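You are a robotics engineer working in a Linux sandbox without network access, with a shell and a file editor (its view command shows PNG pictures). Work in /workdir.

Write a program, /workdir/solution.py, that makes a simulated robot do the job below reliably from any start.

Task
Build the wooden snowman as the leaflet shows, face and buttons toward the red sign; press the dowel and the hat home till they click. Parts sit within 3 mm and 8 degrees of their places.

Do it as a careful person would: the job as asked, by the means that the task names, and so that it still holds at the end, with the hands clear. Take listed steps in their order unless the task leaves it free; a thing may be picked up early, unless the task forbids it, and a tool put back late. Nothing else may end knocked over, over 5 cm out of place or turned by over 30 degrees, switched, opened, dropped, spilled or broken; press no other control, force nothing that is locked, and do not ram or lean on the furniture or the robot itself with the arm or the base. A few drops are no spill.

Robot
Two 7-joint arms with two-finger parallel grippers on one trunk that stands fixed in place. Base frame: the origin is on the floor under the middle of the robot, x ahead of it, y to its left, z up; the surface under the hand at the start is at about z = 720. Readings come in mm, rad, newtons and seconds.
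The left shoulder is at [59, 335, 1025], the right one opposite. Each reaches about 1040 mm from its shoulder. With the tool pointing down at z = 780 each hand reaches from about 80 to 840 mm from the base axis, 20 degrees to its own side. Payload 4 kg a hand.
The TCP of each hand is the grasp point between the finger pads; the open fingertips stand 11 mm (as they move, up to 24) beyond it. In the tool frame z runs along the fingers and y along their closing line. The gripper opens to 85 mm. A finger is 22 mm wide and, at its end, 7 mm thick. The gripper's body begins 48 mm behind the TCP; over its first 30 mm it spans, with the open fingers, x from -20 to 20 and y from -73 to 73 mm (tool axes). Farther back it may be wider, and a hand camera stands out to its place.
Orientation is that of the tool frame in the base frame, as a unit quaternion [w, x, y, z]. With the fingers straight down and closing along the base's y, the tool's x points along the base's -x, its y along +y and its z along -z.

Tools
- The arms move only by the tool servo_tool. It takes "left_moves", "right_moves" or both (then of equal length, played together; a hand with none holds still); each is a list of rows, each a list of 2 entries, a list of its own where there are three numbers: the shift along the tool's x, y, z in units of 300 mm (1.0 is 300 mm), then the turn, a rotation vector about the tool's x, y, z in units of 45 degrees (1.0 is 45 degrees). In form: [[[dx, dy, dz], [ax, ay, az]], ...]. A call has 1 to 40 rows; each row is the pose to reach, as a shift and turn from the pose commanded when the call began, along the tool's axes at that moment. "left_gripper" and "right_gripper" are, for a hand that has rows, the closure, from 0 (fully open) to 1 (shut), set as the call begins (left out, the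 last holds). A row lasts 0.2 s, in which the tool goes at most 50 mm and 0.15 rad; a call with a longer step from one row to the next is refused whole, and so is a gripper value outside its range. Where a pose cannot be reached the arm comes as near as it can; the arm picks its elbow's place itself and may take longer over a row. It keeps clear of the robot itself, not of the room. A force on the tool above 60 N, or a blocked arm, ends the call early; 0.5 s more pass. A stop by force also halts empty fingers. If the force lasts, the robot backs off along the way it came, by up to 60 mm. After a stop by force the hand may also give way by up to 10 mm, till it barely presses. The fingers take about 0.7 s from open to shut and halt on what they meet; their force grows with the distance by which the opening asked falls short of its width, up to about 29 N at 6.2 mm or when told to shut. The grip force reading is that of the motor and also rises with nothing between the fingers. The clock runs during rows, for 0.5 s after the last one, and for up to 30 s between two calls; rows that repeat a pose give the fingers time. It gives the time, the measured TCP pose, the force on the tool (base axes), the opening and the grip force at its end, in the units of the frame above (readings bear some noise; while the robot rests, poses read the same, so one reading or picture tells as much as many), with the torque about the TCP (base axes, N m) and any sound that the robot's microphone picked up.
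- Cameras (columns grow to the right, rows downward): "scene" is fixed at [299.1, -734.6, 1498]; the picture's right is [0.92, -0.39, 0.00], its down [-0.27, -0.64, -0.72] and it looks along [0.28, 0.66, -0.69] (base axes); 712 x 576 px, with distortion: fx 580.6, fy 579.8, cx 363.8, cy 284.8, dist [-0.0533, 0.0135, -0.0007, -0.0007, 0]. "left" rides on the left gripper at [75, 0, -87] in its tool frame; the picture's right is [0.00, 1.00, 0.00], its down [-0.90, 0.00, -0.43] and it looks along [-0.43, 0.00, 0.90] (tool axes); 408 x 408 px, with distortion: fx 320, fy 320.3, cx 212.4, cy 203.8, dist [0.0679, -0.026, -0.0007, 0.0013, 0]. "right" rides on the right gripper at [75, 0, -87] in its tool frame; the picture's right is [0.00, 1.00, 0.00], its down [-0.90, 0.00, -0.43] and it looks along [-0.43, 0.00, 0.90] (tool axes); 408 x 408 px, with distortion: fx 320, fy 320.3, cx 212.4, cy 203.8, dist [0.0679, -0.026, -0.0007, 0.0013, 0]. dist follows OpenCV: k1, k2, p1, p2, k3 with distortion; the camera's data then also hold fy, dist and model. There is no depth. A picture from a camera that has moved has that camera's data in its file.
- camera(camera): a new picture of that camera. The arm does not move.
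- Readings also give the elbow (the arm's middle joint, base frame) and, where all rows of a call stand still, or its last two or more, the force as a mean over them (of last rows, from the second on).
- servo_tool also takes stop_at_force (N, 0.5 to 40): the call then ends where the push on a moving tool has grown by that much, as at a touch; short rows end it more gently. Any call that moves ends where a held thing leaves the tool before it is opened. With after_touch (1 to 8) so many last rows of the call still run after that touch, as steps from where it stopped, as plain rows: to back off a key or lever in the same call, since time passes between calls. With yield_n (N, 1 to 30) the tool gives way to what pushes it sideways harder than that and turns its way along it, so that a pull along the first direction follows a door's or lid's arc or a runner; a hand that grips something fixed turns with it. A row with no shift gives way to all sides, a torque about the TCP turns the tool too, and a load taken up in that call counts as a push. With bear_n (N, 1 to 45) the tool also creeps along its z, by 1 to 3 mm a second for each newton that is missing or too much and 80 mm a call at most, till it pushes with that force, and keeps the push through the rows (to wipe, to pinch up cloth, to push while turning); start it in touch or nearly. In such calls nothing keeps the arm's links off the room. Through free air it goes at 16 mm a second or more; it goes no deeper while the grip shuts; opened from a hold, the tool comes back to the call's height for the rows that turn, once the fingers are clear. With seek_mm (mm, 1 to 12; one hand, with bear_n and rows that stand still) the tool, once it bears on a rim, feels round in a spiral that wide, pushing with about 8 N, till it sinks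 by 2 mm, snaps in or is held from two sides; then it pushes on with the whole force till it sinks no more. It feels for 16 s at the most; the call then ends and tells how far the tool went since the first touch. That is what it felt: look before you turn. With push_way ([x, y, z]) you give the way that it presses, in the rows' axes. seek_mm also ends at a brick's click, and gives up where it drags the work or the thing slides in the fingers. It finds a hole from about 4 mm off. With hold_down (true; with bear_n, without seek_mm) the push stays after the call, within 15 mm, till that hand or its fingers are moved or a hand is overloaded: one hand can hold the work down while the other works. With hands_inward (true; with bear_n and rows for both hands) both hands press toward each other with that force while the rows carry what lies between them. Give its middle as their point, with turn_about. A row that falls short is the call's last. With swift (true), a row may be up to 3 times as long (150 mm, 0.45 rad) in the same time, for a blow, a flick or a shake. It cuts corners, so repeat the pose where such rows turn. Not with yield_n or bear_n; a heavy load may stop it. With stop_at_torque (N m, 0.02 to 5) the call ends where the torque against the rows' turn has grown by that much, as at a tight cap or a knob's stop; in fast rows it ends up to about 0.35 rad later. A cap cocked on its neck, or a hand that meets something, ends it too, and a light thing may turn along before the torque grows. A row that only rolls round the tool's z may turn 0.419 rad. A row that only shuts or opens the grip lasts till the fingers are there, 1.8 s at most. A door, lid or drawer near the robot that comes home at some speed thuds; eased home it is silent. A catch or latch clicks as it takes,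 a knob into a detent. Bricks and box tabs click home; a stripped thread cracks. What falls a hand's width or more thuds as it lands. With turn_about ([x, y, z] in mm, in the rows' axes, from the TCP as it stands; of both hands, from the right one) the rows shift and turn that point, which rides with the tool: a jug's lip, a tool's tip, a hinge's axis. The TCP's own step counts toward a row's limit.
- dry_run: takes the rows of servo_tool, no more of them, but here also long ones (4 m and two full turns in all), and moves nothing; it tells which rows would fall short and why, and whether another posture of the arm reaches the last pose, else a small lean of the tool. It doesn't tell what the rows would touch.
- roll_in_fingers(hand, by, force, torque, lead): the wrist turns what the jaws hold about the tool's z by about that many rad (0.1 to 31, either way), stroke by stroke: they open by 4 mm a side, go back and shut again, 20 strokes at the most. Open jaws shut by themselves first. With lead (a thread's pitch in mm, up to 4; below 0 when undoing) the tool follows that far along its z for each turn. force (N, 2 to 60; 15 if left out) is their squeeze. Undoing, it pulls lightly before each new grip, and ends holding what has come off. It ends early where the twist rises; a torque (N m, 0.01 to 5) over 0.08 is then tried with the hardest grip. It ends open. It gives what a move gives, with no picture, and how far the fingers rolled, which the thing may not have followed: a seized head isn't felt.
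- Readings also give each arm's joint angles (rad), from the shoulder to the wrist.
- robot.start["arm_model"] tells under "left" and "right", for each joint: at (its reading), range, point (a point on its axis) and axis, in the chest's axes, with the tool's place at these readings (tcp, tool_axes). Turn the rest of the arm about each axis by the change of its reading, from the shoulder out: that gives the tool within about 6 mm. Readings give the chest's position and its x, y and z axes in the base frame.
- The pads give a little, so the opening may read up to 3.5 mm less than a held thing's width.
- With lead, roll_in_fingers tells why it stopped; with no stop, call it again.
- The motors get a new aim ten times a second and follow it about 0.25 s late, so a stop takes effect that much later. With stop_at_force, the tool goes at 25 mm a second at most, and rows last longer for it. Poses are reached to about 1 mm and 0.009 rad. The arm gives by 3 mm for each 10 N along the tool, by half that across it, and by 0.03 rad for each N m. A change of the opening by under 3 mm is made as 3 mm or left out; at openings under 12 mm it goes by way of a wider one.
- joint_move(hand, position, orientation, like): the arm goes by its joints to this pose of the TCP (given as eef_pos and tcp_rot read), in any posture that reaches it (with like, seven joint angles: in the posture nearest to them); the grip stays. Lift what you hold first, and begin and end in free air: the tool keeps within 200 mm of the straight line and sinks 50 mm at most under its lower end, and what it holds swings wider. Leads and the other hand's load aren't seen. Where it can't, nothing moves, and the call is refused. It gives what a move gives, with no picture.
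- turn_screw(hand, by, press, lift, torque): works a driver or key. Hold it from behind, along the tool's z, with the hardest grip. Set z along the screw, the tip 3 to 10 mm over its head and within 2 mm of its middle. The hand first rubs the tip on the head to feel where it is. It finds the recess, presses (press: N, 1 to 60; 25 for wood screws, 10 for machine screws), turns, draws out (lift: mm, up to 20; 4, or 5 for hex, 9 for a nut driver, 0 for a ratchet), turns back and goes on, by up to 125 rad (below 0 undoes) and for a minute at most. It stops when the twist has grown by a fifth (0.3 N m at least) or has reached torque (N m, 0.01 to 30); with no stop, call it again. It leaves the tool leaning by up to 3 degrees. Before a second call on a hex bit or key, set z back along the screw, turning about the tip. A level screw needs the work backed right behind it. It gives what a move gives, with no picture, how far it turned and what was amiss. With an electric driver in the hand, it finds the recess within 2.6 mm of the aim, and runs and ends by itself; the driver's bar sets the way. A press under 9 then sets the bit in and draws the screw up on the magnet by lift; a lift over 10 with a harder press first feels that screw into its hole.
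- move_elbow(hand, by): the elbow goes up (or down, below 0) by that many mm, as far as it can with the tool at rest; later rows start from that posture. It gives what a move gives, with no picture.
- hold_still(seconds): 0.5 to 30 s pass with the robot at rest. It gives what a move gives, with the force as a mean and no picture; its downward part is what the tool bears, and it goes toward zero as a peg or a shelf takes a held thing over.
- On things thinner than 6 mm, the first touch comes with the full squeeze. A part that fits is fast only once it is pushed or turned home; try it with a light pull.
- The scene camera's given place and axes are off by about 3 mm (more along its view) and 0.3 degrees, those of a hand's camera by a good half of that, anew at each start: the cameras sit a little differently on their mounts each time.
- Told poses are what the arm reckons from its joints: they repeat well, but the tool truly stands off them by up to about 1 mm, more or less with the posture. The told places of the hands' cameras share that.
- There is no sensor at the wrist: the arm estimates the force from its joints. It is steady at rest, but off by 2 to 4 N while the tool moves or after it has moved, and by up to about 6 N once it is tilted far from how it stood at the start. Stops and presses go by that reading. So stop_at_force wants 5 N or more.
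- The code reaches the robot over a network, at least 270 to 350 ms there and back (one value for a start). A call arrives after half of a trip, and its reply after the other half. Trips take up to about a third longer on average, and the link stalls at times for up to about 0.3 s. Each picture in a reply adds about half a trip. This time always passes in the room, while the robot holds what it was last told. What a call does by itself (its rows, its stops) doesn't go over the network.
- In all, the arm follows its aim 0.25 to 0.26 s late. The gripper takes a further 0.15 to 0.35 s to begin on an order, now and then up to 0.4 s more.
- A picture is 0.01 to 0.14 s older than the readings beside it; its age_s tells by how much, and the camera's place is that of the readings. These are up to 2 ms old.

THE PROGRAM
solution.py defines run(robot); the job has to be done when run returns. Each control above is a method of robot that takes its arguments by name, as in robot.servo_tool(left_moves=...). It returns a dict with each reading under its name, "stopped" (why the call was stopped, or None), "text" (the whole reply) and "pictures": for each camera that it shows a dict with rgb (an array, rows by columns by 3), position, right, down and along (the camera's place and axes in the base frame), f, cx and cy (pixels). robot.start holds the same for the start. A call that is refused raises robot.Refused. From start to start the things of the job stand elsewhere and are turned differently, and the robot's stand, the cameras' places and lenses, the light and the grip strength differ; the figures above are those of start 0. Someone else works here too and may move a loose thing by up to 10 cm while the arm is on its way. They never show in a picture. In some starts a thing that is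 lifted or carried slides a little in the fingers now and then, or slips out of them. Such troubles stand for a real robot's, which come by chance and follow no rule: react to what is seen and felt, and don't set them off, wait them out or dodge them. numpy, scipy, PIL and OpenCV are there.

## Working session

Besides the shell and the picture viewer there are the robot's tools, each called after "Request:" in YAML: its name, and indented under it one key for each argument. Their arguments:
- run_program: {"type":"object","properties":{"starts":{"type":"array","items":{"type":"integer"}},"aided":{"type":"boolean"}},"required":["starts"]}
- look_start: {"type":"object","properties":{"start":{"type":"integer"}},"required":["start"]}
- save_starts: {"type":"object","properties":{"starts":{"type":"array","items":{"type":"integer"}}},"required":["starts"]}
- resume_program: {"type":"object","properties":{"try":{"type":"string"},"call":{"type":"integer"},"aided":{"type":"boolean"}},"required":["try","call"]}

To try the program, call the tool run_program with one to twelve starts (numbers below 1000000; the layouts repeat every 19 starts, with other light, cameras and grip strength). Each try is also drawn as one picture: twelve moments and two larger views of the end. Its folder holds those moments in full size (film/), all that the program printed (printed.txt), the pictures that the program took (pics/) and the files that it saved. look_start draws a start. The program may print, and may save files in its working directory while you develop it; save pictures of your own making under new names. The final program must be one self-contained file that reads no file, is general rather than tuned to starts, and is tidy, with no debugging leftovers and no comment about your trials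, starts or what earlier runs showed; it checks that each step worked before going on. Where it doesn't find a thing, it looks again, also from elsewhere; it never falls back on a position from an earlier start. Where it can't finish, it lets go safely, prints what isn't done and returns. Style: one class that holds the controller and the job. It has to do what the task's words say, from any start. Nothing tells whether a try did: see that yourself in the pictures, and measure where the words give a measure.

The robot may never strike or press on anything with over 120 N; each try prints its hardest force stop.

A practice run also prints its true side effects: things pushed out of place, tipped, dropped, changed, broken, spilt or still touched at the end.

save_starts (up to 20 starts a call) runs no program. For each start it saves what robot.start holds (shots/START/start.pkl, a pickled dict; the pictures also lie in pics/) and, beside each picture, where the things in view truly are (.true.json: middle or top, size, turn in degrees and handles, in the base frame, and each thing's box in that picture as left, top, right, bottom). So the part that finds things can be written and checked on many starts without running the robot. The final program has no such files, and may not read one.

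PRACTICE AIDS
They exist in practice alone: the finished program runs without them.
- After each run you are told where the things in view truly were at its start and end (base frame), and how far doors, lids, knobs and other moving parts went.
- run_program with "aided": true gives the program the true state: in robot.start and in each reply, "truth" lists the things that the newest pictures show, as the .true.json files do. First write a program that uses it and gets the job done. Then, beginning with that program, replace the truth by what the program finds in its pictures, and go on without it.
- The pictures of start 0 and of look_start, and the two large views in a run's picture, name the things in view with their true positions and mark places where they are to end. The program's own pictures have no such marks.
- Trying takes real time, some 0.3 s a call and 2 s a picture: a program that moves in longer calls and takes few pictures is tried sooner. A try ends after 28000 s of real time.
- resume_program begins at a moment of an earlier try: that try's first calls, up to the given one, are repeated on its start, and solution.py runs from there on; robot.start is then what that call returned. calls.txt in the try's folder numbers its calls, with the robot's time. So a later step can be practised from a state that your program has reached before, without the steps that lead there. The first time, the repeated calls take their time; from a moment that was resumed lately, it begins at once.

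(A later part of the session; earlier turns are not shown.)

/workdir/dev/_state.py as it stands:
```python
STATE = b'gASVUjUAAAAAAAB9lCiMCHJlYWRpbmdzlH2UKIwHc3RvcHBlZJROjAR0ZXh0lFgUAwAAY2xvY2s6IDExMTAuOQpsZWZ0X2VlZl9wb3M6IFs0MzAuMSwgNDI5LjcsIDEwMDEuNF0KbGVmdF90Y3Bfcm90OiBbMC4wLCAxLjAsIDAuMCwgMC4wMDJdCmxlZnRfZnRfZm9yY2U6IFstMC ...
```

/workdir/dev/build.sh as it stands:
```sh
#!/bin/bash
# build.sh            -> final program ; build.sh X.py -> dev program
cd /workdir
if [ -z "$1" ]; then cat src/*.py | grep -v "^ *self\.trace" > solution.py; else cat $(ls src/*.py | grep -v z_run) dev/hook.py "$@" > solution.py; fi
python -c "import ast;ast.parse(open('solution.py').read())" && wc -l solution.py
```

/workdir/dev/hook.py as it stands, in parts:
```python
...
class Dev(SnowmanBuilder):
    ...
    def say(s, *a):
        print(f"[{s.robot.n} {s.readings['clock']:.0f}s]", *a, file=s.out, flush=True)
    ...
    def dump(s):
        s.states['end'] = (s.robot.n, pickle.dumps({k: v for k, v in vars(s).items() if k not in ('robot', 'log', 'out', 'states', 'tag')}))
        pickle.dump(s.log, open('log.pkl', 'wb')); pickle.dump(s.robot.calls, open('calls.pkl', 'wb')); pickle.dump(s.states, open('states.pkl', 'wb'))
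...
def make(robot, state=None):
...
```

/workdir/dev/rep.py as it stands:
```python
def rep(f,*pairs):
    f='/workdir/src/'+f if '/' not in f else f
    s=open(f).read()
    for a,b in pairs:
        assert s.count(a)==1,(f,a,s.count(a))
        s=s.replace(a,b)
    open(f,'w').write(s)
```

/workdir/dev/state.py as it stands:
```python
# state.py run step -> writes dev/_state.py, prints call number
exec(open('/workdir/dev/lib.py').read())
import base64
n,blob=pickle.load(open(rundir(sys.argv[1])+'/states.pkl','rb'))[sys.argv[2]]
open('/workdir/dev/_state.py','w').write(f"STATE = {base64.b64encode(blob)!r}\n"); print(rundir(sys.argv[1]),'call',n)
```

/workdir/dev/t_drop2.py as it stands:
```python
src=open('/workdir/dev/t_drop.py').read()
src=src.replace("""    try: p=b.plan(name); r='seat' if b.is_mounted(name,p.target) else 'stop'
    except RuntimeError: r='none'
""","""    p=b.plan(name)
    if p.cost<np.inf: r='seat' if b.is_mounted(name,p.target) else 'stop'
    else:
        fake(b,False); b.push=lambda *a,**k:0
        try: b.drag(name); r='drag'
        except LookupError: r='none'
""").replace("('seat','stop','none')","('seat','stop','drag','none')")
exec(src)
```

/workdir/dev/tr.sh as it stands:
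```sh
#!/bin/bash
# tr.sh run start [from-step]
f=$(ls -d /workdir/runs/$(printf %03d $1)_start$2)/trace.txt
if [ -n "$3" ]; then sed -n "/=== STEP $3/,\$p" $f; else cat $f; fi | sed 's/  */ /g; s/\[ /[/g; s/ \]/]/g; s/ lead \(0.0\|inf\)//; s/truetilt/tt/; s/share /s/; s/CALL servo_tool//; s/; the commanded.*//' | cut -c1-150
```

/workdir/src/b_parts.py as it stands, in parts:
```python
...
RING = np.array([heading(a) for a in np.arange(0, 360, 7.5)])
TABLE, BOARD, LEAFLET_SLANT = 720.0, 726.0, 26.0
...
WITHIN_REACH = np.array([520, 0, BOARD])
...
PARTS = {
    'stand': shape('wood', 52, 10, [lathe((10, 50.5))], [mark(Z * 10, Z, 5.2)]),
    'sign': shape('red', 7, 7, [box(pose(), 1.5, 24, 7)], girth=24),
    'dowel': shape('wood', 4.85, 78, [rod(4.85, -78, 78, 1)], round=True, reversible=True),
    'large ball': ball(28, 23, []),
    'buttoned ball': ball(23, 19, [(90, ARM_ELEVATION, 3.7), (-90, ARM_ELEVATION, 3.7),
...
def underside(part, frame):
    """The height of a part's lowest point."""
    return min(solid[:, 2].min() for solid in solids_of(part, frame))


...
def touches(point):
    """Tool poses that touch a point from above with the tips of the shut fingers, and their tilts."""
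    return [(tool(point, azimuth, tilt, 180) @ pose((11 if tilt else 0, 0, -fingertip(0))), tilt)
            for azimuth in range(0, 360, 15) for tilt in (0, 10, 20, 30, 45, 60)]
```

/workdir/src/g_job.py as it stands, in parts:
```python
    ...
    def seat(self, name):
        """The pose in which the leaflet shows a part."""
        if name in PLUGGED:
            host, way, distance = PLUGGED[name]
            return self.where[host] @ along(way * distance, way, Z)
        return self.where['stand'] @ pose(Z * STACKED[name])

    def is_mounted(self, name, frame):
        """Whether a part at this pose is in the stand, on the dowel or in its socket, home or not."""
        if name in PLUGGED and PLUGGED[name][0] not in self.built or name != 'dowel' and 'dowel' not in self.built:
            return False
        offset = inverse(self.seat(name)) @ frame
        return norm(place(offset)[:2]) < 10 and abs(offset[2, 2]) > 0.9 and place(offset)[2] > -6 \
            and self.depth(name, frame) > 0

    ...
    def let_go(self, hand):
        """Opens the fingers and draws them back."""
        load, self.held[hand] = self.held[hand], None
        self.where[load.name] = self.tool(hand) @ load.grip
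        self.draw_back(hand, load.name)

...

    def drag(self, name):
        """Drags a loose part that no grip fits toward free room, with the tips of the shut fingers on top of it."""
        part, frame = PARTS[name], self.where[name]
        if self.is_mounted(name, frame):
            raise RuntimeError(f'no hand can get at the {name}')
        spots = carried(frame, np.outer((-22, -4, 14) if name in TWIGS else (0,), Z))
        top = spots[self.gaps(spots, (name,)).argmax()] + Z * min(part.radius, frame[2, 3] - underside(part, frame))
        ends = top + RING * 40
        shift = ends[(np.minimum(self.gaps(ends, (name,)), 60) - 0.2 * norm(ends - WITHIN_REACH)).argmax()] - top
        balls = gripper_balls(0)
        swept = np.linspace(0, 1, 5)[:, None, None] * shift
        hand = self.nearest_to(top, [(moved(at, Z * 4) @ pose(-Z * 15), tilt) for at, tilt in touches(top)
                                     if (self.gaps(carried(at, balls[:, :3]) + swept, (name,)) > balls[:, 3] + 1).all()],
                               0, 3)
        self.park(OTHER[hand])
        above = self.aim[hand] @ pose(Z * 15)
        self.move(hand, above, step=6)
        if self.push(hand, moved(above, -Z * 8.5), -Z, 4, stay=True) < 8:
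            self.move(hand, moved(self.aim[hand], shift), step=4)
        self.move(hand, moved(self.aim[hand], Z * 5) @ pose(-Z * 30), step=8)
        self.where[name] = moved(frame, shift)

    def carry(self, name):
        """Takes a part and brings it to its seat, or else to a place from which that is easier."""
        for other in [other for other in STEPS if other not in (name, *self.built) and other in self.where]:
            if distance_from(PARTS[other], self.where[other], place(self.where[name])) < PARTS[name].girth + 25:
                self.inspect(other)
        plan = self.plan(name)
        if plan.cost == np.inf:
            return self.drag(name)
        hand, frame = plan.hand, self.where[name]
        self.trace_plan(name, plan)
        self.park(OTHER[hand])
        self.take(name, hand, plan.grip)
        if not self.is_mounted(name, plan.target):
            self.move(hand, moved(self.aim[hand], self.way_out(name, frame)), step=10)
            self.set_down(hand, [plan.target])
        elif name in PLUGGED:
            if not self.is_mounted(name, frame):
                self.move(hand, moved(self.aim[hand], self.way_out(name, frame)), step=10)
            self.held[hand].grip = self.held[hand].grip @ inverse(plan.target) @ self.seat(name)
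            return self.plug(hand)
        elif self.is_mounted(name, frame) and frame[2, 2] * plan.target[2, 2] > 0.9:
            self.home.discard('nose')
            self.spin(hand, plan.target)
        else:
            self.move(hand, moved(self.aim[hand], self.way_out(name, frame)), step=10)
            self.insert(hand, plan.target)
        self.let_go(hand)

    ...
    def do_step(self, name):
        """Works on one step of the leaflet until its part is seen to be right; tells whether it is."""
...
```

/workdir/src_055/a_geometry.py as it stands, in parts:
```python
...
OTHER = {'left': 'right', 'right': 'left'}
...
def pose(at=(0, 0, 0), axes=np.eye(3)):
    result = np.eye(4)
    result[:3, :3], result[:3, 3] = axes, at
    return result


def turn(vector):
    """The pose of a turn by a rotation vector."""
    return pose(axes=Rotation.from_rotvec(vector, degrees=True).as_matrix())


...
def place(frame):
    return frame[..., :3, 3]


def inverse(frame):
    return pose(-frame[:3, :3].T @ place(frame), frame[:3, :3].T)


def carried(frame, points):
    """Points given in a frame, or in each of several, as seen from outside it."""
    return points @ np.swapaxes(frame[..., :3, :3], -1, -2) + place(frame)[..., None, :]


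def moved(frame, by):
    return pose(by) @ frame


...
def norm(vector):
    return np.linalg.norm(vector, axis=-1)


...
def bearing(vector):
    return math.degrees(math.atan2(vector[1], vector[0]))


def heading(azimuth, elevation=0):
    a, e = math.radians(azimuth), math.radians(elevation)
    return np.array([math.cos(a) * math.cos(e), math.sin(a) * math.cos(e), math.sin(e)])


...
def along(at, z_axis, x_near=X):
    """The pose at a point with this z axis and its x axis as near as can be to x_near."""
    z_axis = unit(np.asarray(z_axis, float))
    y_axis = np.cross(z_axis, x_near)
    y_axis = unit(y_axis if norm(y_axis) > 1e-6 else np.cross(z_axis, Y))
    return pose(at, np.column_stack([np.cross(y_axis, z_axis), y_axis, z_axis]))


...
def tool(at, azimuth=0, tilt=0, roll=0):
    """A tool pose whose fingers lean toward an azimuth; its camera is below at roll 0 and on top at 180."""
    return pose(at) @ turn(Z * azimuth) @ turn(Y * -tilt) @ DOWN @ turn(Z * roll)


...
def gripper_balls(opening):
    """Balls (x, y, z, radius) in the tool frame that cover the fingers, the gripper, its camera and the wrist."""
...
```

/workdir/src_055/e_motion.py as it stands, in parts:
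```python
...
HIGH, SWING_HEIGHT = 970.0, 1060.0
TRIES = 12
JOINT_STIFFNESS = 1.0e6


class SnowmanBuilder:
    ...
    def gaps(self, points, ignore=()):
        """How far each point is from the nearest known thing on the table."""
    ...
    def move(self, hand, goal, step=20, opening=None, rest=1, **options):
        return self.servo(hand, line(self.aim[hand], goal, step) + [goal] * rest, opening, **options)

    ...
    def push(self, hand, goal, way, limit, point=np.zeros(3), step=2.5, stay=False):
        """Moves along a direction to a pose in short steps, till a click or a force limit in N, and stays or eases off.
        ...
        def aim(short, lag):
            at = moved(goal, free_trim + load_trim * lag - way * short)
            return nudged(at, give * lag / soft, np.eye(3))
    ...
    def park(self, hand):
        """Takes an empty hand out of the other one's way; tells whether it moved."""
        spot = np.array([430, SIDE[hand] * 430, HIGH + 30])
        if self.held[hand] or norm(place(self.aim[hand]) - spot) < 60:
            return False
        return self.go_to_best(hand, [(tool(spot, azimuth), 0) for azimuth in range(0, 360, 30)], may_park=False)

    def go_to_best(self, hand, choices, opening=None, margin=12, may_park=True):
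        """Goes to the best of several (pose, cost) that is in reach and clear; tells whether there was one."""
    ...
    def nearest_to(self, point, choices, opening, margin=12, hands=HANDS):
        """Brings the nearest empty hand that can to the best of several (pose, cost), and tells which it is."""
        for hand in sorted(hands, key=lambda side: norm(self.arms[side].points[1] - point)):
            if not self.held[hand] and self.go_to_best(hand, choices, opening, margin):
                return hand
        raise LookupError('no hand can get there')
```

```bash
cd /workdir && cat dev/calls.py; python dev/calls.py 56:217 5 16 | cut -c1-170; python dev/calls.py 56:217 21 33 | cut -c1-170
```

```text
# calls.py run first last hand
exec(open('/workdir/dev/lib.py').read())
C=pickle.load(open(rundir(sys.argv[1])+'/calls.pkl','rb')); lo,hi=int(sys.argv[2]),int(sys.argv[3])
for n,name,k,aim,fn,r in C:
    if lo<=n<=hi and name!='camera':
        h='left' if 'left_moves' in k or k.get('hand')=='left' else 'right'
        T=tl(r|{'pictures':{}},h)
        print(n,fn[:8],h[0],k.get(h+'_moves'),f"{r['clock']:.0f}",'at',place(T).round(1),'rot',turn_of(T@inverse(aim[h])).round(1),'prevaim-at',(place(aim[h])-place(T)).round(1),'F',np.array(r[h+'_ft_force']),'w',r[h+'_gripper_width'],r[h+'_finger_force'])
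5 ready_fi l 2 1122 at [539.5  57.  791.9] rot [-0.2  0.1 -0.1] prevaim-at [-0.4 -0.4 -0.7] F [ 0.5 -1.9  0.1] w 0.0 35.8
6 <genexpr l 16 1126 at [578.1  15.7 782.5] rot [38.7 14.9 -3.9] prevaim-at [-39.   40.9   8.7] F [ 1.9 -0.4 -0.8] w 0.0 35.5
7 drag l 4 1128 at [578.4  15.6 767.8] rot [ 0.2 -0.1  0.1] prevaim-at [-0.1 -0.4 15.1] F [0.7 0.7 0. ] w 0.0 35.8
8 push l 2 1129 at [577.9  14.9 765.6] rot [ 0.2 -0.1  0.1] prevaim-at [0.4 0.3 2.3] F [2.8 1.2 1.8] w 0.0 35.2
9 push l 2 1131 at [579.3  14.8 764.7] rot [ 0.1 -0.1  0.1] prevaim-at [-1.2 -0.   0.7] F [3.4 0.5 4.1] w 0.0 35.4
10 push l 2 1132 at [578.2  15.4 764.5] rot [0.1 0.1 0.1] prevaim-at [-0.  -0.5 -1.6] F [ 0.9 -1.4  6.4] w 0.0 35.3
11 drag l 12 1135 at [542.6  35.9 760.7] rot [0.2 0.2 0.1] prevaim-at [ 34.1 -20.1  -0.3] F [ 0.8 -1.9  0.8] w 0.0 35.4
12 drag l 6 1137 at [542.9  36.1 796. ] rot [0.2 0.1 0.1] prevaim-at [ -0.8  -0.3 -35.6] F [ 0.4 -0.4 -0.9] w 0.0 35.4
13 <genexpr l 12 1141 at [ 430.1  430.5 1000.9] rot [-0.1 -0.3 60. ] prevaim-at [ 112.1 -394.8 -205.5] F [ 0.8 -0.5 -0.3] w 0.0 35.3
14 go r 18 1145 at [556.5 -62.9 864.3] rot [-13.6 -14.1  89.5] prevaim-at [-126.5 -367.1  135.7] F [0.7 0.8 0.5] w 85.3 0.0
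16 ready_fi l 2 1148 at [ 430.1  430.  1000.7] rot [-0.1 -0.1 -0.1] prevaim-at [-0.1  0.  -0.7] F [ 1.6  0.1 -1.2] w 85.3 0.1
21 ready_fi l 2 1159 at [532.8  54.5 788. ] rot [ 0.1 -0.   0. ] prevaim-at [ 0.   0.3 -0.5] F [-0.6 -0.8  1.1] w 0.0 33.0
22 <genexpr r 18 1164 at [ 428.8 -430.  1000. ] rot [ 13.8  13.9 -88.9] prevaim-at [ 129.8  365.5 -136. ] F [-0.9  0.7  1.1] w 85.3 0.0
23 go l 17 1169 at [575.1  13.3 781.9] rot [38.7 14.9 -3.9] prevaim-at [-42.3  41.5   5.6] F [ 1.6 -0.1 -0.2] w 0.0 33.3
24 drag l 4 1170 at [575.2  13.4 766.8] rot [ 0.1 -0.   0.1] prevaim-at [-0.2 -0.3 14.8] F [ 1.  -0.5 -0.2] w 0.0 32.2
25 push l 2 1171 at [575.6  13.1 764.8] rot [ 0.1 -0.   0.1] prevaim-at [-0.6  0.   1.8] F [ 2.5 -0.6 -0.3] w 0.0 33.2
26 push l 2 1173 at [575.6  13.  764.2] rot [-0.1 -0.2  0.1] prevaim-at [-0.7 -0.1 -0.1] F [ 2.9 -0.7  1.8] w 0.0 33.4
27 push l 2 1174 at [575.4  13.2 763.9] rot [0.  0.1 0.2] prevaim-at [-0.9 -0.2 -2.3] F [ 3.  -1.4  3.7] w 0.0 32.6
28 drag l 12 1177 at [542.7  38.1 763.1] rot [-0.6 -0.1  0.4] prevaim-at [ 30.2 -24.2  -4. ] F [ 2.  -2.6  4.8] w 0.0 33.0
29 drag l 6 1179 at [541.8  38.4 794.8] rot [0.1 0.1 0.1] prevaim-at [ -0.6  -0.1 -35.7] F [ 1.  -1.1  0.1] w 0.0 32.4
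30 <genexpr l 12 1183 at [ 430.   429.7 1001.1] rot [ 0.1 -0.5 60. ] prevaim-at [ 111.4 -391.5 -207. ] F [ 1.1 -1.1 -0.6] w 0.0 32.7
31 go r 18 1187 at [556.3 -63.  864.9] rot [-13.8 -13.8  89.3] prevaim-at [-126.3 -367.   135.1] F [0.5 0.6 0.4] w 85.3 0.0
33 ready_fi l 2 1190 at [ 430.1  429.8 1001.2] rot [ 0.2  0.1 -0.1] prevaim-at [-0.1  0.2 -1.2] F [ 1.  -1.4  0.5] w 85.3 0.1
```

```bash
cd /workdir && cat > dev/x12.py <<'EOF'
TRIES = 45
def run(robot):
    b = make(robot, STATE)
    rng = np.random.default_rng(SEED); drops = [0]
    class Enough(BaseException): pass
    def drop(hand):
        if drops[0] == DROPS: raise Enough()
        drops[0] += 1
        load = b.held[hand]; c = place(b.where['stand']); now = b.tool(hand) @ load.grip
        choices = []
        for k in range(300):
            a = bearing(b.seat(NAME)[:3, 2]) + rng.uniform(-60, 60)
            F = pose(c + heading(a) * rng.uniform(34, 58) + Z * rng.uniform(19, 26)) @ turn(Z * rng.uniform(0, 360)) @ pose(axes=now[:3, :3])
            choices.append((F @ inverse(load.grip), k * 30))
        if not b.go_to_best(hand, choices, margin=1): raise Enough()
        b.say('##### DROP', drops[0], (place(b.tool(hand) @ load.grip) - c).round())
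        b.let_go(hand)
        raise RuntimeError('dropped on purpose')
    b.plug = drop
    drag = b.drag
    def traced(name):
        b.say('  DRAG', (place(b.where[name]) - place(b.where['stand'])).round(), f'dir {bearing(b.where[name][:3, 2]):.0f} slope {math.degrees(math.asin(b.where[name][2, 2])):.0f}')
        drag(name)
    b.drag = traced
    try:
        b.do_step(NAME)
    except Enough:
        pass
    finally:
        b.dump()
EOF
python dev/state.py 55:213 "left twig" && printf "NAME='left twig'; SEED=1; DROPS=8\n" > dev/_p.py && dev/build.sh dev/_state.py dev/_p.py dev/x12.py; dev/tr.sh 55 213 "left twig" | head -3
```

```text
/workdir/runs/055_start213 call 440
2118 solution.py
[440 900s] === STEP left twig
[443 906s] inspect left twig l 1 [566.4 247.7 742.] az -130.4 tilt 89.8 s0.94 err [1.4 0.7 0.] yaw -0.2 tt 0
[445 912s] inspect left twig l 2 [566.8 247.3 742.5] az 121.8 tilt 90.6 s0.86 err [1.8 0.3 0.5] yaw 0.0 tt 0
```

Request:
resume_program:
  try: "055_start213"
  call: 440
  aided: true

```text
start 213: the program crashed; ended at 901 s after 0 calls; force stops 0; side effects: none; picture: runs/057_start213/film.png
truly, at the start (base frame, mm): large ball middle [672.0, 28.0, 749.0], turned -103.0 degrees; buttoned ball middle [510.0, -269.0, 745.0], turned -10.0 degrees; felt scarf middle [516.0, 296.0, 730.0], turned -15.0 degrees; snowman head middle [509.0, 119.0, 742.0], turned 33.0 degrees; hat brim middle [705.0, -335.0, 737.0], turned -90.0 degrees; carrot nose middle [585.0, 155.0, 742.0], turned 180.0 degrees; twig arm middle [565.0, 247.0, 742.0], turned 90.0 degrees; twig arm middle [575.0, -447.0, 742.0], turned -90.0 degrees; long dowel middle [715.0, -235.0, 804.0], turned 180.0 degrees; hat crown middle [688.0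, -450.0, 739.0], turned -171.0 degrees; log stand middle [645.0, -115.0, 743.0], turned -90.0 degrees; snowman project board middle [625.0, -115.0, 738.0], turned -90.0 degrees
truly, at the end (base frame, mm): large ball middle [644.0, -115.0, 769.0], turned -44.0 degrees; buttoned ball middle [644.0, -115.0, 811.0], turned -89.0 degrees; felt scarf middle [648.0, -113.0, 834.0], turned -91.0 degrees; snowman head middle [644.0, -114.0, 854.0], turned -87.0 degrees; hat brim middle [644.0, -115.0, 872.0], turned 32.0 degrees; carrot nose middle [617.0, -116.0, 854.0], turned -178.0 degrees; twig arm middle [565.0, 247.0, 742.0], turned 90.0 degrees; twig arm middle [575.0, -447.0, 742.0], turned -90.0 degrees; hat crown middle [644.0, -114.0, 888.0], turned -110.0 degrees; log stand middle [644.0, -115.0, 743.0], turned -90.0 degrees; snowman project board middle [625.0, -115.0, 738.0], turned -90.0 degrees; snowman leaflet middle [905.0, -52.0, 853.0], turned -92.0 degrees
Traceback (most recent call last):
  File "solution.py", line 2114, in run
    b.do_step(NAME)
    ~~~~~~~~~^^^^^^
  File "solution.py", line 2053, in do_step
    s.states[name + "'" * sum(k.rstrip("'") == name for k in s.states)] = (s.robot.n, pickle.dumps({k: v for k, v in vars(s).items() if k not in ('robot', 'log', 'out', 'states', 'tag')}))
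                                                                                      ~~~~~~~~~~~~^^^^^^^^^^^^^^^^^^^^^^^^^^^^^^^^^^^^^^^^^^^^^^^^^^^^^^^^^^^^^^^^^^^^^^^^^^^^^^^^^^^^^^^^^
AttributeError: Can't get local object 'run.<locals>.drop'

During handling of the above exception, another exception occurred:

Traceback (most recent call last):
  File "solution.py", line 2118, in run
    b.dump()
    ~~~~~~^^
  File "solution.py", line 2071, in dump
    s.states['end'] = (s.robot.n, pickle.dumps({k: v for k, v in vars(s).items() if k not in ('robot', 'log', 'out', 'states', 'tag')}))
                                  ~~~~~~~~~~~~^^^^^^^^^^^^^^^^^^^^^^^^^^^^^^^^^^^^^^^^^^^^^^^^^^^^^^^^^^^^^^^^^^^^^^^^^^^^^^^^^^^^^^^^^
AttributeError: Can't get local object 'run.<locals>.drop'
```

```bash
cd /workdir && sed -i 's/    b.plug = drop/    Dev.plug = staticmethod(drop)/; s/    b.drag = traced/    Dev.drag = staticmethod(traced)/' dev/x12.py && dev/build.sh dev/_state.py dev/_p.py dev/x12.py
```

```text
2118 solution.py
```

Request:
resume_program:
  try: "055_start213"
  call: 440
  aided: true

```text
start 213: the program ran to its end; ended at 2552 s after 661 calls; force stops 0; side effects: none; picture: runs/058_start213/film.png
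truly, at the start (base frame, mm): large ball middle [672.0, 28.0, 749.0], turned -103.0 degrees; buttoned ball middle [510.0, -269.0, 745.0], turned -10.0 degrees; felt scarf middle [516.0, 296.0, 730.0], turned -15.0 degrees; snowman head middle [509.0, 119.0, 742.0], turned 33.0 degrees; hat brim middle [705.0, -335.0, 737.0], turned -90.0 degrees; carrot nose middle [585.0, 155.0, 742.0], turned 180.0 degrees; twig arm middle [565.0, 247.0, 742.0], turned 90.0 degrees; twig arm middle [575.0, -447.0, 742.0], turned -90.0 degrees; long dowel middle [715.0, -235.0, 804.0], turned 180.0 degrees; hat crown middle [688.0, -450.0, 739.0], turned -171.0 degrees; log stand middle [645.0, -115.0, 743.0], turned -90.0 degrees; snowman project board middle [625.0, -115.0, 738.0], turned -90.0 degrees
truly, at the end (base frame, mm): large ball middle [645.0, -117.0, 769.0], turned -44.0 degrees; buttoned ball middle [646.0, -117.0, 811.0], turned -89.0 degrees; felt scarf middle [651.0, -115.0, 834.0], turned -95.0 degrees; snowman head middle [648.0, -117.0, 854.0], turned -92.0 degrees; hat brim middle [648.0, -116.0, 873.0], turned 27.0 degrees; carrot nose middle [620.0, -115.0, 855.0], turned 177.0 degrees; twig arm middle [650.0, -62.0, 730.0], turned 172.0 degrees; twig arm middle [575.0, -447.0, 742.0], turned -90.0 degrees; hat crown middle [649.0, -116.0, 888.0], turned -111.0 degrees; log stand middle [644.0, -117.0, 743.0], turned -91.0 degrees; snowman project board middle [625.0, -115.0, 738.0], turned -90.0 degrees; snowman leaflet middle [905.0, -52.0, 853.0], turned -92.0 degrees
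left twig: dropped on purpose
left twig: the fingers missed the left twig
left twig: dropped on purpose
left twig: dropped on purpose
left twig: cannot make out how the left twig lies
left twig: dropped on purpose
   REFUSED joint_move it found no way there; nothing moved
left twig: dropped on purpose
left twig: dropped on purpose
left twig: cannot make out how the left twig lies
left twig: cannot make out how the left twig lies
left twig: cannot make out how the left twig lies
left twig: no hand can get there
left twig: no hand can get there
left twig: no hand can get there
left twig: no hand can get there
left twig: no hand can get there
left twig: no hand can get there
left twig: no hand can get there
left twig: no hand can get there
left twig: no hand can get there
left twig: cannot make out how the left twig lies
left twig: no hand can get there
left twig: no hand can get there
left twig: no hand can get there
left twig: no hand can get there
left twig: no hand can get there
left twig: no hand can get there
left twig: no hand can get there
left twig: no hand can get there
left twig: no hand can get there
left twig: no hand can get there
left twig: no hand can get there
left twig: no hand can get there
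left twig: no hand can get there
left twig: no hand can get there
left twig: no hand can get there
```

```bash
cd /workdir && dev/tr.sh 58 213 | cut -c1-125 | grep -v "see_\|take left" | head -120
```

```text
[0 900s] === STEP left twig
[3 906s] inspect left twig l 1 [566.5 247.6 741.9] az -95.6 tilt 89.9 s0.95 err [1.5 0.6 -0.1] yaw -0.1 tt 0
[5 912s] inspect left twig l 2 [566.3 247.6 741.5] az 132.2 tilt 90.0 s0.89 err [1.3 0.6 -0.5] yaw -0.1 tt 0
[5 912s] PLAN left twig left cost 22 pick az -90 tilt 62 camaz -90 put az -88 tilt 37 camaz -88 [643. -78. 828.] yaw -88 grip
[15 938s] ##### DROP 1 [36. 45. 23.]
[17 942s] >> left twig: dropped on purpose
[22 954s] inspect left twig r 1 [670. -65.3 757.1] az -57.9 tilt 88.4 s0.59 err [-9. 5.7 27.1] yaw -0.3 tt 0
[24 957s] inspect left twig r 2 [679.4 -69.6 730.3] az -43.1 tilt 88.7 s0.73 err [0.4 1.4 0.3] yaw -0.1 tt 0
[24 957s] DRAG [35. 45. -7.] dir 131 slope 0
[36 980s] inspect left twig r 1 [679.6 -69.1 729.2] az 4.2 tilt 89.5 s0.59 err [0.6 0.9 0.2] yaw 0.4 tt 0
[38 983s] inspect left twig r 2 [679.5 -68.7 730.7] az -28.9 tilt 89.0 s0.71 err [0.5 1.3 1.7] yaw 0.3 tt 0
[38 983s] DRAG [36. 47. -7.] dir 131 slope 0
[51 1006s] inspect left twig r 1 [694.2 -52.9 728.4] az -8.3 tilt 89.3 s0.70 err [1.2 0.1 -1.6] yaw 0.2 tt 5
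[53 1009s] inspect left twig r 2 [694. -51.5 732.3] az 178.6 tilt 94.6 s0.72 err [1. 1.5 2.3] yaw 2.5 tt 5
[53 1009s] PLAN left twig right cost 87 pick az -4 tilt 0 camaz -4 put az -60 tilt 0 camaz -60 [540. -240. 729.] yaw 0 grip [
[62 1027s] >> left twig: the fingers missed the left twig
[69 1047s] inspect left twig r 1 [693.3 -53.2 729.6] az -173.9 tilt 94.4 s0.85 err [0.3 -0.2 -0.4] yaw 2.7 tt 9
[71 1052s] inspect left twig r 2 [693.1 -52.4 731.] az -134.8 tilt 90.9 s0.69 err [0.1 0.6 1.] yaw 0.6 tt 9
[71 1052s] PLAN left twig right cost 84 pick az -3 tilt 0 camaz 177 put az -60 tilt 0 camaz 120 [540. -240. 729.] yaw 0 grip 
[95 1110s] inspect left twig r 1 [540.5 -239.2 729.6] az -44.9 tilt 89.5 s0.77 err [0.5 0.8 -0.4] yaw 0.1 tt 9
[97 1113s] inspect left twig r 2 [540.8 -239.3 729.3] az 9.2 tilt 89.6 s0.79 err [0.8 0.7 -0.7] yaw 0.0 tt 9
[97 1113s] PLAN left twig left cost 25 pick az -60 tilt 62 camaz -60 put az -88 tilt 37 camaz -88 [643. -79. 828.] yaw -88 gr
[107 1139s] ##### DROP 2 [-1. 51. 25.]
[109 1142s] >> left twig: dropped on purpose
[116 1165s] inspect left twig r 1 [638.3 -54. 763.1] az -19.4 tilt 52.5 s0.36 err [-19.7 -21. 33.1] yaw -15.4 tt 175
[118 1173s] inspect left twig r 2 [675. -34.1 729.7] az 84.6 tilt 90.0 s0.63 err [17. -1.1 -0.3] yaw 0.6 tt 175
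[122 1180s] inspect left twig r 1 [641.3 -74.6 827.5] az -92.4 tilt 64.7 s0.26 err [-16.7 -41.6 97.5] yaw -77.3 tt 175
[133 1204s] inspect left twig r 1 [654.6 -29.6 739.5] az -1.3 tilt 83.1 s0.81 err [-3.4 3.4 9.5] yaw -1.1 tt 175
[136 1211s] inspect left twig r 2 [658.3 -32. 730.6] az -3.1 tilt 88.9 s0.82 err [0.3 1. 0.6] yaw -0.0 tt 175
[136 1211s] PLAN left twig left cost 31 pick az -6 tilt 62 camaz -6 put az -88 tilt 37 camaz -88 [642. -80. 828.] yaw -88 gri
[148 1237s] ##### DROP 3 [-16. 51. 24.]
[150 1240s] >> left twig: dropped on purpose
[156 1258s] inspect left twig r 1 [634.3 -48.3 755.8] az -172.9 tilt 95.1 s0.46 err [-3.7 9.7 25.8] yaw 1.6 tt 178
[158 1262s] inspect left twig r 2 [638.4 -58.1 729.4] az -153.7 tilt 90.5 s0.73 err [0.4 -0.1 -0.6] yaw -0.0 tt 178
[158 1262s] DRAG [-6. 58. -7.] dir -179 slope -0
[171 1290s] inspect left twig r 1 [640.6 -44.1 728.6] az 173.5 tilt 91.2 s0.73 err [1.6 -0.1 -1.4] yaw 0.8 tt 171
[173 1294s] inspect left twig r 2 [639.5 -43.4 730.5] az 85.4 tilt 89.2 s0.66 err [0.5 0.6 0.5] yaw -0.8 tt 171
[177 1301s] inspect left twig r 1 [662. -131.3 827.9] az -78.6 tilt 74.0 s0.75 err [23. -87.3 97.9] yaw -116.9 tt 171
[180 1312s] inspect left twig r 2 [644.3 -77.4 829.] az -83.1 tilt 63.0 s0.29 err [5.3 -33.4 99.] yaw -111.7 tt 171
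[192 1342s] inspect left twig r 1 [636.6 -40.9 737.3] az 30.5 tilt 84.3 s0.61 err [-2.4 3.1 7.3] yaw -2.8 tt 171
[195 1349s] inspect left twig r 2 [639.6 -43.3 730.1] az 87.6 tilt 89.2 s0.63 err [0.6 0.7 0.1] yaw -0.9 tt 171
[195 1349s] >> left twig: cannot make out how the left twig lies
[199 1359s] inspect left twig r 1 [637.2 -41.4 735.9] az 28.6 tilt 83.8 s0.60 err [-1.8 2.6 5.9] yaw -2.6 tt 171
[201 1362s] inspect left twig r 2 [639.5 -43.5 730.] az 127.9 tilt 90.3 s0.69 err [0.5 0.5 -0.] yaw -0.2 tt 171
[201 1362s] DRAG [-5. 73. -7.] dir -152 slope -0
[214 1390s] inspect left twig r 1 [634.4 -45.7 730.5] az 21.5 tilt 67.1 s0.44 err [-4.6 -1.7 0.5] yaw -8.0 tt 171
[216 1394s] inspect left twig r 2 [634.3 -38.8 740.8] az -142.2 tilt 115.3 s0.53 err [-4.7 5.2 10.8] yaw 15.5 tt 171
[220 1403s] inspect left twig r 1 [641.4 -76.9 825.9] az -91.9 tilt 73.1 s0.31 err [2.4 -32.9 95.9] yaw -118.0 tt 171
[222 1408s] inspect left twig r 2 [644.2 -78.1 831.6] az -78.7 tilt 66.9 s0.29 err [5.2 -34.1 101.6] yaw -102.5 tt 171
[233 1435s] inspect left twig r 1 [638. -37. 741.3] az -105.7 tilt 90.6 s0.70 err [-1. 7. 11.3] yaw 0.3 tt 171
[235 1438s] inspect left twig r 2 [639. -43.5 729.7] az 149.4 tilt 91.0 s0.79 err [0. 0.5 -0.3] yaw 0.1 tt 171
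[235 1438s] DRAG [-5. 73. -7.] dir -152 slope -0
[249 1470s] inspect left twig r 1 [640.8 -44.6 727.9] az -112.3 tilt 90.6 s0.59 err [0.8 0.4 -2.1] yaw 0.5 tt 171
[251 1474s] inspect left twig r 2 [610.2 -30.9 775.8] az -57.4 tilt 112.9 s0.00 err [-29.8 14.1 45.8] yaw 12.4 tt 171
[255 1483s] inspect left twig r 1 [642.9 -87.3 829.] az -92.3 tilt 74.3 s0.33 err [2.9 -42.3 99.] yaw -113.6 tt 171
[259 1493s] inspect left twig r 2 [632.6 -79.1 830.7] az -59.6 tilt 74.4 s0.17 err [-7.4 -34.1 100.7] yaw -116.7 tt 171
[270 1519s] inspect left twig r 1 [638.5 -41.1 738.8] az 27.0 tilt 87.4 s0.74 err [-1.5 3.9 8.8] yaw -1.6 tt 171
[272 1522s] inspect left twig r 2 [639.8 -44.5 730.7] az -81.6 tilt 90.6 s0.73 err [-0.2 0.5 0.7] yaw -0.0 tt 171
[272 1522s] DRAG [-4. 72. -7.] dir -152 slope -0
[286 1552s] inspect left twig r 1 [633.5 -49.3 729.5] az 19.6 tilt 66.3 s0.51 err [-6.5 -3.3 -0.5] yaw -12.7 tt 171
[288 1556s] inspect left twig r 2 [607. -34.3 774.6] az -56.0 tilt 116.4 s0.00 err [-33. 11.7 44.6] yaw 15.5 tt 171
[292 1565s] inspect left twig r 1 [641.3 -78.5 826.1] az -82.4 tilt 69.9 s0.30 err [1.3 -32.5 96.1] yaw -110.0 tt 171
[304 1598s] inspect left twig r 1 [638.8 -41.6 738.7] az 40.7 tilt 89.1 s0.69 err [-1.2 4.4 8.7] yaw -0.5 tt 171
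[306 1605s] inspect left twig r 2 [640. -45.7 730.6] az 165.8 tilt 90.4 s0.69 err [-0. 0.3 0.6] yaw 0.0 tt 171
[306 1605s] DRAG [-4. 71. -7.] dir -153 slope -0
[319 1636s] inspect left twig r 1 [644.8 -25.5 727.2] az -67.8 tilt 117.2 s0.78 err [11.8 1.5 -2.8] yaw 173.1 tt 9
[321 1641s] inspect left twig r 2 [634.3 -27.2 729.5] az 65.4 tilt 89.2 s0.70 err [1.3 -0.2 -0.5] yaw 0.1 tt 9
[321 1641s] PLAN left twig left cost 41 pick az 12 tilt 57 camaz 12 put az -88 tilt 32 camaz -88 [643. -80. 828.] yaw -88 gri
[333 1677s] ##### DROP 4 [-13. 47. 23.]
[335 1680s] >> left twig: dropped on purpose
[342 1703s] inspect left twig r 1 [614.8 -51.4 756.4] az -0.0 tilt 82.0 s0.67 err [-23.2 -3.4 26.4] yaw 2.0 tt 171
[344 1710s] inspect left twig r 2 [638.7 -47.7 729.6] az 37.7 tilt 89.4 s0.77 err [0.7 0.3 -0.4] yaw -0.5 tt 171
[344 1710s] PLAN left twig left cost 42 pick az -10 tilt 62 camaz -10 put az -88 tilt 37 camaz -88 [643. -80. 828.] yaw -88 g
[356 1735s] >> REFUSED joint_move it found no way there; nothing moved
[357 1739s] ##### DROP 5 [10. 53. 22.]
[359 1742s] >> left twig: dropped on purpose
[364 1759s] inspect left twig r 1 [650.2 -36.3 754.1] az -161.0 tilt 93.3 s0.60 err [-1.8 7.7 24.1] yaw 1.2 tt 2
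[366 1766s] inspect left twig r 2 [652.2 -44.3 729.5] az -20.3 tilt 88.8 s0.75 err [0.2 -0.3 -0.5] yaw -0.4 tt 2
[366 1766s] DRAG [7. 73. -7.] dir -177 slope 0
[379 1797s] inspect left twig r 1 [654.2 -27.9 728.] az -155.3 tilt 90.4 s0.86 err [1.2 0.1 -2.] yaw 0.4 tt 171
[381 1801s] inspect left twig r 2 [653. -27.6 729.3] az -81.0 tilt 89.7 s0.82 err [-0. 0.4 -0.7] yaw 0.4 tt 171
[381 1801s] PLAN left twig left cost 50 pick az -13 tilt 62 camaz -13 put az -89 tilt 37 camaz -89 [644. -80. 828.] yaw -89 g
[393 1830s] ##### DROP 6 [7. 54. 22.]
[395 1833s] >> left twig: dropped on purpose
[400 1850s] inspect left twig r 1 [615.1 -64. 757.3] az -119.4 tilt 56.6 s0.45 err [-34.9 -2. 27.3] yaw -112.4 tt 180
[402 1856s] inspect left twig r 2 [649.8 -61.1 730.7] az 20.5 tilt 89.6 s0.66 err [-0.2 0.9 0.7] yaw -0.3 tt 180
[406 1865s] inspect left twig r 1 [644.4 -81.4 826.6] az -75.5 tilt 58.0 s0.34 err [-5.6 -19.4 96.6] yaw -69.9 tt 180
[408 1872s] inspect left twig r 2 [638.5 -77.9 829.5] az -84.0 tilt 66.5 s0.26 err [-11.5 -15.9 99.5] yaw -81.3 tt 180
[422 1912s] inspect left twig r 1 [648.5 -58.3 737.3] az -10.8 tilt 83.5 s0.66 err [-1.5 3.7 7.3] yaw -1.9 tt 180
[424 1919s] inspect left twig r 2 [649.7 -61.3 730.8] az -0.4 tilt 89.3 s0.64 err [-0.3 0.7 0.8] yaw -0.5 tt 180
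[424 1919s] >> left twig: cannot make out how the left twig lies
[428 1929s] inspect left twig r 1 [648.2 -57.7 738.5] az -9.4 tilt 82.8 s0.58 err [-1.8 4.3 8.5] yaw -2.5 tt 180
[430 1937s] inspect left twig r 2 [649.5 -61.2 731.1] az -8.7 tilt 89.1 s0.65 err [-0.5 0.8 1.1] yaw -0.6 tt 180
[434 1947s] inspect left twig r 1 [642.4 -77. 825.9] az -91.1 tilt 72.6 s0.33 err [-7.6 -15. 95.9] yaw -82.1 tt 180
[436 1951s] inspect left twig r 2 [645.5 -78.3 831.6] az -83.1 tilt 67.0 s0.31 err [-4.5 -16.3 101.6] yaw -68.6 tt 180
[447 1977s] inspect left twig r 1 [648.3 -58.5 737.9] az -10.5 tilt 84.7 s0.57 err [-1.7 3.5 7.9] yaw -1.4 tt 180
[449 1985s] inspect left twig r 2 [649.4 -61.5 731.3] az 48.2 tilt 90.0 s0.59 err [-0.6 0.5 1.3] yaw -0.4 tt 180
[449 1985s] >> left twig: cannot make out how the left twig lies
[453 1995s] inspect left twig r 1 [648.5 -57.8 737.9] az -10.2 tilt 83.8 s0.52 err [-1.5 4.2 7.9] yaw -2.0 tt 180
[455 2002s] inspect left twig r 2 [649.9 -61.4 730.] az 75.6 tilt 89.9 s0.67 err [-0.1 0.6 0.] yaw -0.4 tt 180
[459 2012s] inspect left twig r 1 [642.7 -76.7 826.2] az -90.2 tilt 73.3 s0.32 err [-7.3 -14.7 96.2] yaw -83.5 tt 180
[461 2017s] inspect left twig r 2 [638.4 -77.3 828.2] az -99.1 tilt 72.0 s0.29 err [-11.6 -15.3 98.2] yaw -79.4 tt 180
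[472 2044s] inspect left twig r 1 [648.4 -57.7 737.9] az -9.2 tilt 83.3 s0.64 err [-1.6 4.3 7.9] yaw -1.6 tt 180
[474 2052s] inspect left twig r 2 [649.8 -61.6 729.7] az 62.3 tilt 89.9 s0.66 err [-0.2 0.4 -0.3] yaw -0.5 tt 180
[474 2052s] >> left twig: cannot make out how the left twig lies
[478 2062s] inspect left twig r 1 [648.9 -58. 737.4] az -10.7 tilt 85.2 s0.64 err [-1.1 4. 7.4] yaw -0.9 tt 180
[480 2069s] inspect left twig r 2 [649.9 -61.4 730.4] az 31.9 tilt 89.8 s0.70 err [-0.1 0.6 0.4] yaw -0.5 tt 180
[480 2069s] DRAG [6. 55. -7.] dir 171 slope 0
[480 2069s] at ['do_step', 'amend', 'carry', 'traced', 'drag', 'nearest_to']
[480 2069s] >> left twig: no hand can get there
[484 2081s] inspect left twig r 1 [650.2 -61.7 729.4] az 138.1 tilt 90.3 s0.64 err [0.2 0.3 -0.6] yaw -0.0 tt 180
[486 2084s] inspect left twig r 2 [649.9 -61. 730.3] az -83.2 tilt 89.9 s0.71 err [-0.1 1. 0.3] yaw -0.3 tt 180
[486 2084s] DRAG [5. 56. -7.] dir 172 slope 0
[486 2084s] at ['do_step', 'amend', 'carry', 'traced', 'drag', 'nearest_to']
[486 2084s] >> left twig: no hand can get there
[490 2097s] inspect left twig r 1 [649.5 -61.5 730.] az 15.7 tilt 89.5 s0.61 err [-0.5 0.5 -0.] yaw -0.0 tt 180
[492 2100s] inspect left twig r 2 [649.7 -61.8 729.2] az -108.2 tilt 90.1 s0.74 err [-0.3 0.2 -0.8] yaw -0.2 tt 180
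[492 2100s] DRAG [5. 55. -7.] dir 172 slope -0
[492 2100s] at ['do_step', 'amend', 'carry', 'traced', 'drag', 'nearest_to']
[492 2100s] >> left twig: no hand can get there
```

```bash
cd /workdir && python - <<'EOF'
exec(open('/workdir/dev/rep.py').read())
s=open('src/g_job.py').read()
i,j=s.index('    def drag(self, name):'),s.index('    def carry(self, name):')
s=s[:i]+'''    def strokes(self, name):
        """Level lines (start, way) along which the fingertips would push a part to freer room, the best first."""
        part, frame = PARTS[name], self.where[name]
        level = BOARD + 2 + 2 * PARTS['stand'].half * (underside(part, frame) > BOARD + 14)
        core = carried(frame, np.outer(np.linspace(-1, 1, 17), Z * part.half))
        strokes = []
        for way, aside in itertools.product(RING[::2], (0, 6, -6)):
            lane = along((*place(frame)[:2], level), Z, way) @ pose(Y * aside)
            ahead, beside, _ = carried(inverse(lane), core).T
            start = place(lane) + way * (ahead[abs(beside) < part.radius + 6].min() - part.radius - 16)
            gain = (self.gaps(core + way * SWEEP, (name,)) - self.gaps(core, (name,))).mean()
            if gain > 3:
                strokes.append((0.2 * norm(start + way * SWEEP - WITHIN_REACH) + abs(aside) - gain, start, way))
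        return [stroke[1:] for stroke in sorted(strokes, key=lambda stroke: stroke[0])]

    def sweep(self, name):
        """Pushes a loose part that no grip fits toward free room, with the tips of the shut fingers."""
        balls = gripper_balls(0)
        for start, way in [] if self.is_mounted(name, self.where[name]) else self.strokes(name):
            path = np.linspace(0, SWEEP + 10, 10)[:, None, None] * way
            choices = [(at @ pose(-Z * 25), tilt) for at, tilt in touches(start)
                       if (self.gaps(carried(at, balls[:, :3]) + path, (name,)) > balls[:, 3] + 1).all()
                       and (self.gaps(carried(at, balls[:, :3])) > balls[:, 3]).all()]
            with contextlib.suppress(LookupError):
                hand = self.nearest_to(start, choices, 0, 3)
                self.park(OTHER[hand])
                self.move(hand, self.aim[hand] @ pose(Z * 25), step=8)
                self.push(hand, moved(self.aim[hand], way * (SWEEP + 10)), way, 6, step=7)
                self.move(hand, moved(self.aim[hand], -way * 3) @ pose(-Z * 30), step=8)
                self.where[name] = moved(self.where[name], way * SWEEP)
                return
        raise RuntimeError(f'no hand can get at the {name}')

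'''+s[j:]
s=s.replace('return self.drag(name)','return self.sweep(name)')
open('src/g_job.py','w').write(s)
rep('e_motion.py',("TRIES = 12\n","TRIES = 12\nSWEEP = 35.0\n"))
EOF
sed -i 's/b.drag(name)/b.sweep(name)/; s/except LookupError: r=/except RuntimeError: r=/' dev/t_drop2.py; sed -i 's/b\.drag/b.sweep/; s/Dev\.drag/Dev.sweep/' dev/x12.py
time OMP_NUM_THREADS=1 python dev/t_drop2.py 24 "left twig" nose
```

```text
left twig board {'seat': 4, 'stop': 12, 'drag': 8, 'none': 0} 4s
left twig lean {'seat': 0, 'stop': 6, 'drag': 14, 'none': 4} 5s
left twig top {'seat': 3, 'stop': 1, 'drag': 13, 'none': 7} 5s
nose board {'seat': 7, 'stop': 7, 'drag': 10, 'none': 0} 4s
nose lean {'seat': 0, 'stop': 3, 'drag': 19, 'none': 2} 5s
nose top {'seat': 0, 'stop': 1, 'drag': 19, 'none': 4} 5s
real	3m18.659s
user	6m33.553s
sys	0m0.180s
```

```bash
cd /workdir && grep -n "sign\|SIGN" src/*.py | cut -c1-170; sed -n '/^def fit(/,/^def likeliest/p' src/c_vision.py | head -150
```

```text
src/a_geometry.py:195:        joints[:, 6] += np.radians(roll) * np.sign(arm.axes[6] @ arm.tool[:3, 2])
src/b_parts.py:8:SIGN_AT = pose((44, 0, 17))
src/b_parts.py:82:    'sign': shape('red', 7, 7, [box(pose(), 1.5, 24, 7)], girth=24),
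src/b_parts.py:196:    return [(tool(Z * at, azimuth, tilt, roll) @ pose((np.sign(tilt) * (aside if roll else -aside), 0, 12)), spare,
src/f_look.py:82:        """The stand's pose in a view, turned as its sign tells; None if it isn't about where it was."""
src/f_look.py:84:        view = self.unhidden(view, stand, ('sign',))
src/f_look.py:85:        yaws = range(-20, 21, 10) if 'sign' in self.where else range(0, 360, 10)
src/f_look.py:86:        sign, share = recognised(PARTS['sign'], [stand @ turn(Z * yaw) @ SIGN_AT for yaw in yaws], [view],
src/f_look.py:88:        stand = along(place(stand), Z, (place(sign) - place(stand)) @ sign[:3, 0] * sign[:3, 0])
src/f_look.py:89:        stand, rim_share = recognised(PARTS['stand'], [stand], [covered(view, solids_of(PARTS['sign'], sign), 6)],
src/f_look.py:100:        self.where['stand'], self.where['sign'] = stand, stand @ SIGN_AT
src/f_look.py:103:        """Measures where the stand is now and where its sign faces."""
src/f_look.py:107:            stand = self.stand_in(self.look(place(self.where['stand']), eyes, 230, ignore=('stand', 'sign', *STEPS)))
src/f_look.py:113:                del self.where['sign']
src/f_look.py:114:        raise RuntimeError('cannot see the stand with its sign')
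src/f_look.py:128:                    views.append(covered(view, solids_of(PARTS['sign'], stand @ SIGN_AT), 6))
src/f_look.py:206:        level = Z * np.sign(way[2]) if abs(way[2]) > 0.7 else unit(way * [1, 1, 0])
def fit(part, frame, views, spread, axes=np.eye(3), reaches=(9, 6, 4, 2.5, 1.5)):
    """The pose near a guess at which a part's outline meets the edges, and the share of the outline that does.

    spread tells how far the guess may be off: three shifts and three turns, along the given axes."""
    spread, change = np.r_[spread, 0.5, 0.6], np.zeros(8)
    for reach in reaches:
        found = [edges(part, nudged(frame, change, axes), view, reach) for view in views]
        if sum(len(f.points) for f in found) < 12:
            return frame, 0.0

        def residuals(values):
            trial = nudged(frame, values, axes)
            return np.concatenate([misses(f, trial) - np.where(f.is_mark, values[7], values[6]) for f in found])
        weight = min(1, 40 * len(views) / sum(len(f.points) for f in found))
        change = solve(residuals, spread * math.sqrt(weight), change, reach * 0.7)
    return nudged(frame, change, axes), (abs(residuals(change)) < 1).sum() / sum(f.tried for f in found)


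def window(image, corner, size):
    """A cut of an image that is zero beyond its border."""
    return cv2.warpAffine(image, np.float32([[1, 0, -corner[0]], [0, 1, -corner[1]]]), tuple(int(n) for n in size))


def match(part, frame, view, reach, level=True):
    """Slides a part's silhouette by up to so many pixels to where its colour lies inside and not around it.

    Gives how well it fits there (None where too little of it shows) and the pose, shifted on its level or
    else across the line of sight."""
    eye = place(view.camera)
    solids = solids_of(part, frame)[:1 if part.colour == 'orange' else None]
    if min(((solid - eye) @ view.camera[:3, 2]).min() for solid in solids) < 30:
        return None, frame
    pixels = [project(view, solid) for solid in solids]
    band = max(3, round(4 * view.focal[0] / norm(place(frame) - eye)))
    corner = np.floor(np.concatenate(pixels).min(0)) - band - 2
    size = (np.concatenate(pixels).max(0) - corner + band + 3).astype(int)
    inside = np.zeros(size[::-1], np.float32)
    for hull in pixels:
        cv2.fillConvexPoly(inside, cv2.convexHull(((hull - corner) * 16).astype(np.int32)), 1, shift=4)
    around = cv2.dilate(inside, cv2.getStructuringElement(cv2.MORPH_ELLIPSE, (2 * band + 1,) * 2)) - inside
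    free = window(view.free, corner - reach, size + 2 * reach)
    colour = window(likeness(view, part.colour), corner - reach, size + 2 * reach) * free
    seen = [cv2.matchTemplate(free, kernel, cv2.TM_CCORR) for kernel in (inside, around)]
    within, without = (cv2.matchTemplate(colour, kernel, cv2.TM_CCORR) / (area + 1)
                       for kernel, area in zip((inside, around), seen))
    shown = np.minimum(seen[0] / inside.sum(), seen[1] / around.sum() * 1.3)
    scores = (within - without) * ramp(shown, 0.1, 0.5)
    row, column = np.unravel_index(scores.argmax(), scores.shape)
    if shown[row, column] < 0.3:
        return None, frame
    pixel = project(view, place(frame)) + [column - reach, row - reach]
    at = on_level(view, pixel, place(frame)[2]) if level else eye + rays(view, pixel) * norm(place(frame) - eye)
    return float(scores[row, column]), pose(at[0], frame[:3, :3])


def patches(part, view, height, count=6):
    """The places on a level where a view shows a patch of a part's colour and breadth."""
    depth = (place(view.camera)[2] - height) / max(0.5, -view.camera[2, 2])
    breadth = max(3.0, 2 * part.radius * view.focal[0] / depth)
    colour = likeness(view, part.colour) * view.free
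    stands_out = cv2.GaussianBlur(colour, (0, 0), breadth / 4) - 1.3 * cv2.GaussianBlur(colour, (0, 0), breadth * 0.8)
    spacing = int(min(max(breadth, part.half * view.focal[0] / depth), 40)) | 1
    peaks = stands_out >= cv2.dilate(stands_out, np.ones((spacing, spacing)))
    rows, columns = np.nonzero(peaks & (stands_out > 0.04))
    order = np.argsort(-stands_out[rows, columns])[:count]
    return on_level(view, np.column_stack([columns, rows])[order], height) if len(order) else []


def agreement(part, frame, views):
    """How well some views agree that a part lies at this pose."""
    scores = [score for score, _ in (match(part, frame, view, 2) for view in views) if score is not None]
    return (sum(scores) + max(scores)) / (len(scores) + 1) if scores else 0.0


def sightings(part, attitudes, views):
    """Where a part may lie in one of its attitudes: (score, pose), the likeliest first."""
    found = []
    for view in views:
        for at in patches(part, view, np.mean([place(frame)[2] for frame in attitudes])):
            reach = int(max(min(part.half, 55), 0.7 * part.radius) * view.focal[0] / norm(at - place(view.camera)))
            pixel = project(view, at)
            tries = [match(part, pose(on_level(view, pixel, place(frame)[2])[0], frame[:3, :3]), view, reach)
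                     for frame in attitudes]
            score, frame = max(tries, key=lambda entry: entry[0] or 0)
            if (score or 0) > 0.3:
                frame = match(part, frame, view, 6)[1]
                found.append((agreement(part, frame, views), frame))
    kept = []
    for score, frame in sorted(found, key=lambda entry: -entry[0]):
        if all(norm((place(frame) - place(other))[:2]) > 20 + min(part.half / 2, 16) for _, other in kept):
            kept.append((score, frame))
    return kept


def mark_scores(part, frames, views):
    """For each pose of a ball, how much of its holes and dots falls on dark places of the pictures."""
    scores = np.zeros(len(frames))
    for view in views:
        eye, light = place(view.camera), likeness(view, 'light')
        scale = view.focal[0] / norm(place(frames[0]) - eye)
        kernel = cv2.getStructuringElement(cv2.MORPH_ELLIPSE, (int(14 * scale) | 1,) * 2)
        dark = cv2.GaussianBlur(1 - light / (cv2.morphologyEx(light, cv2.MORPH_CLOSE, kernel) + 1), (0, 0), 0.4 * scale)
        evidence = (np.minimum(dark, 0.6) - 0.15) * view.free
        for spot in part.marks:
            points = carried(frames @ spot.frame, np.vstack([np.zeros(3), RING[::12] * 0.55 * spot.radius]))
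            facing = ((frames[:, :3, :3] @ spot.frame[:3, 2]) * unit(eye - points[:, 0])).sum(-1)
            weight = ramp(facing, 0.12, 0.45) * min(spot.radius, 3.5)
            scores += sample(evidence, project(view, points)).mean(-1) * weight
    return scores


def likeliest_turn(part, frame, views, ways):
```

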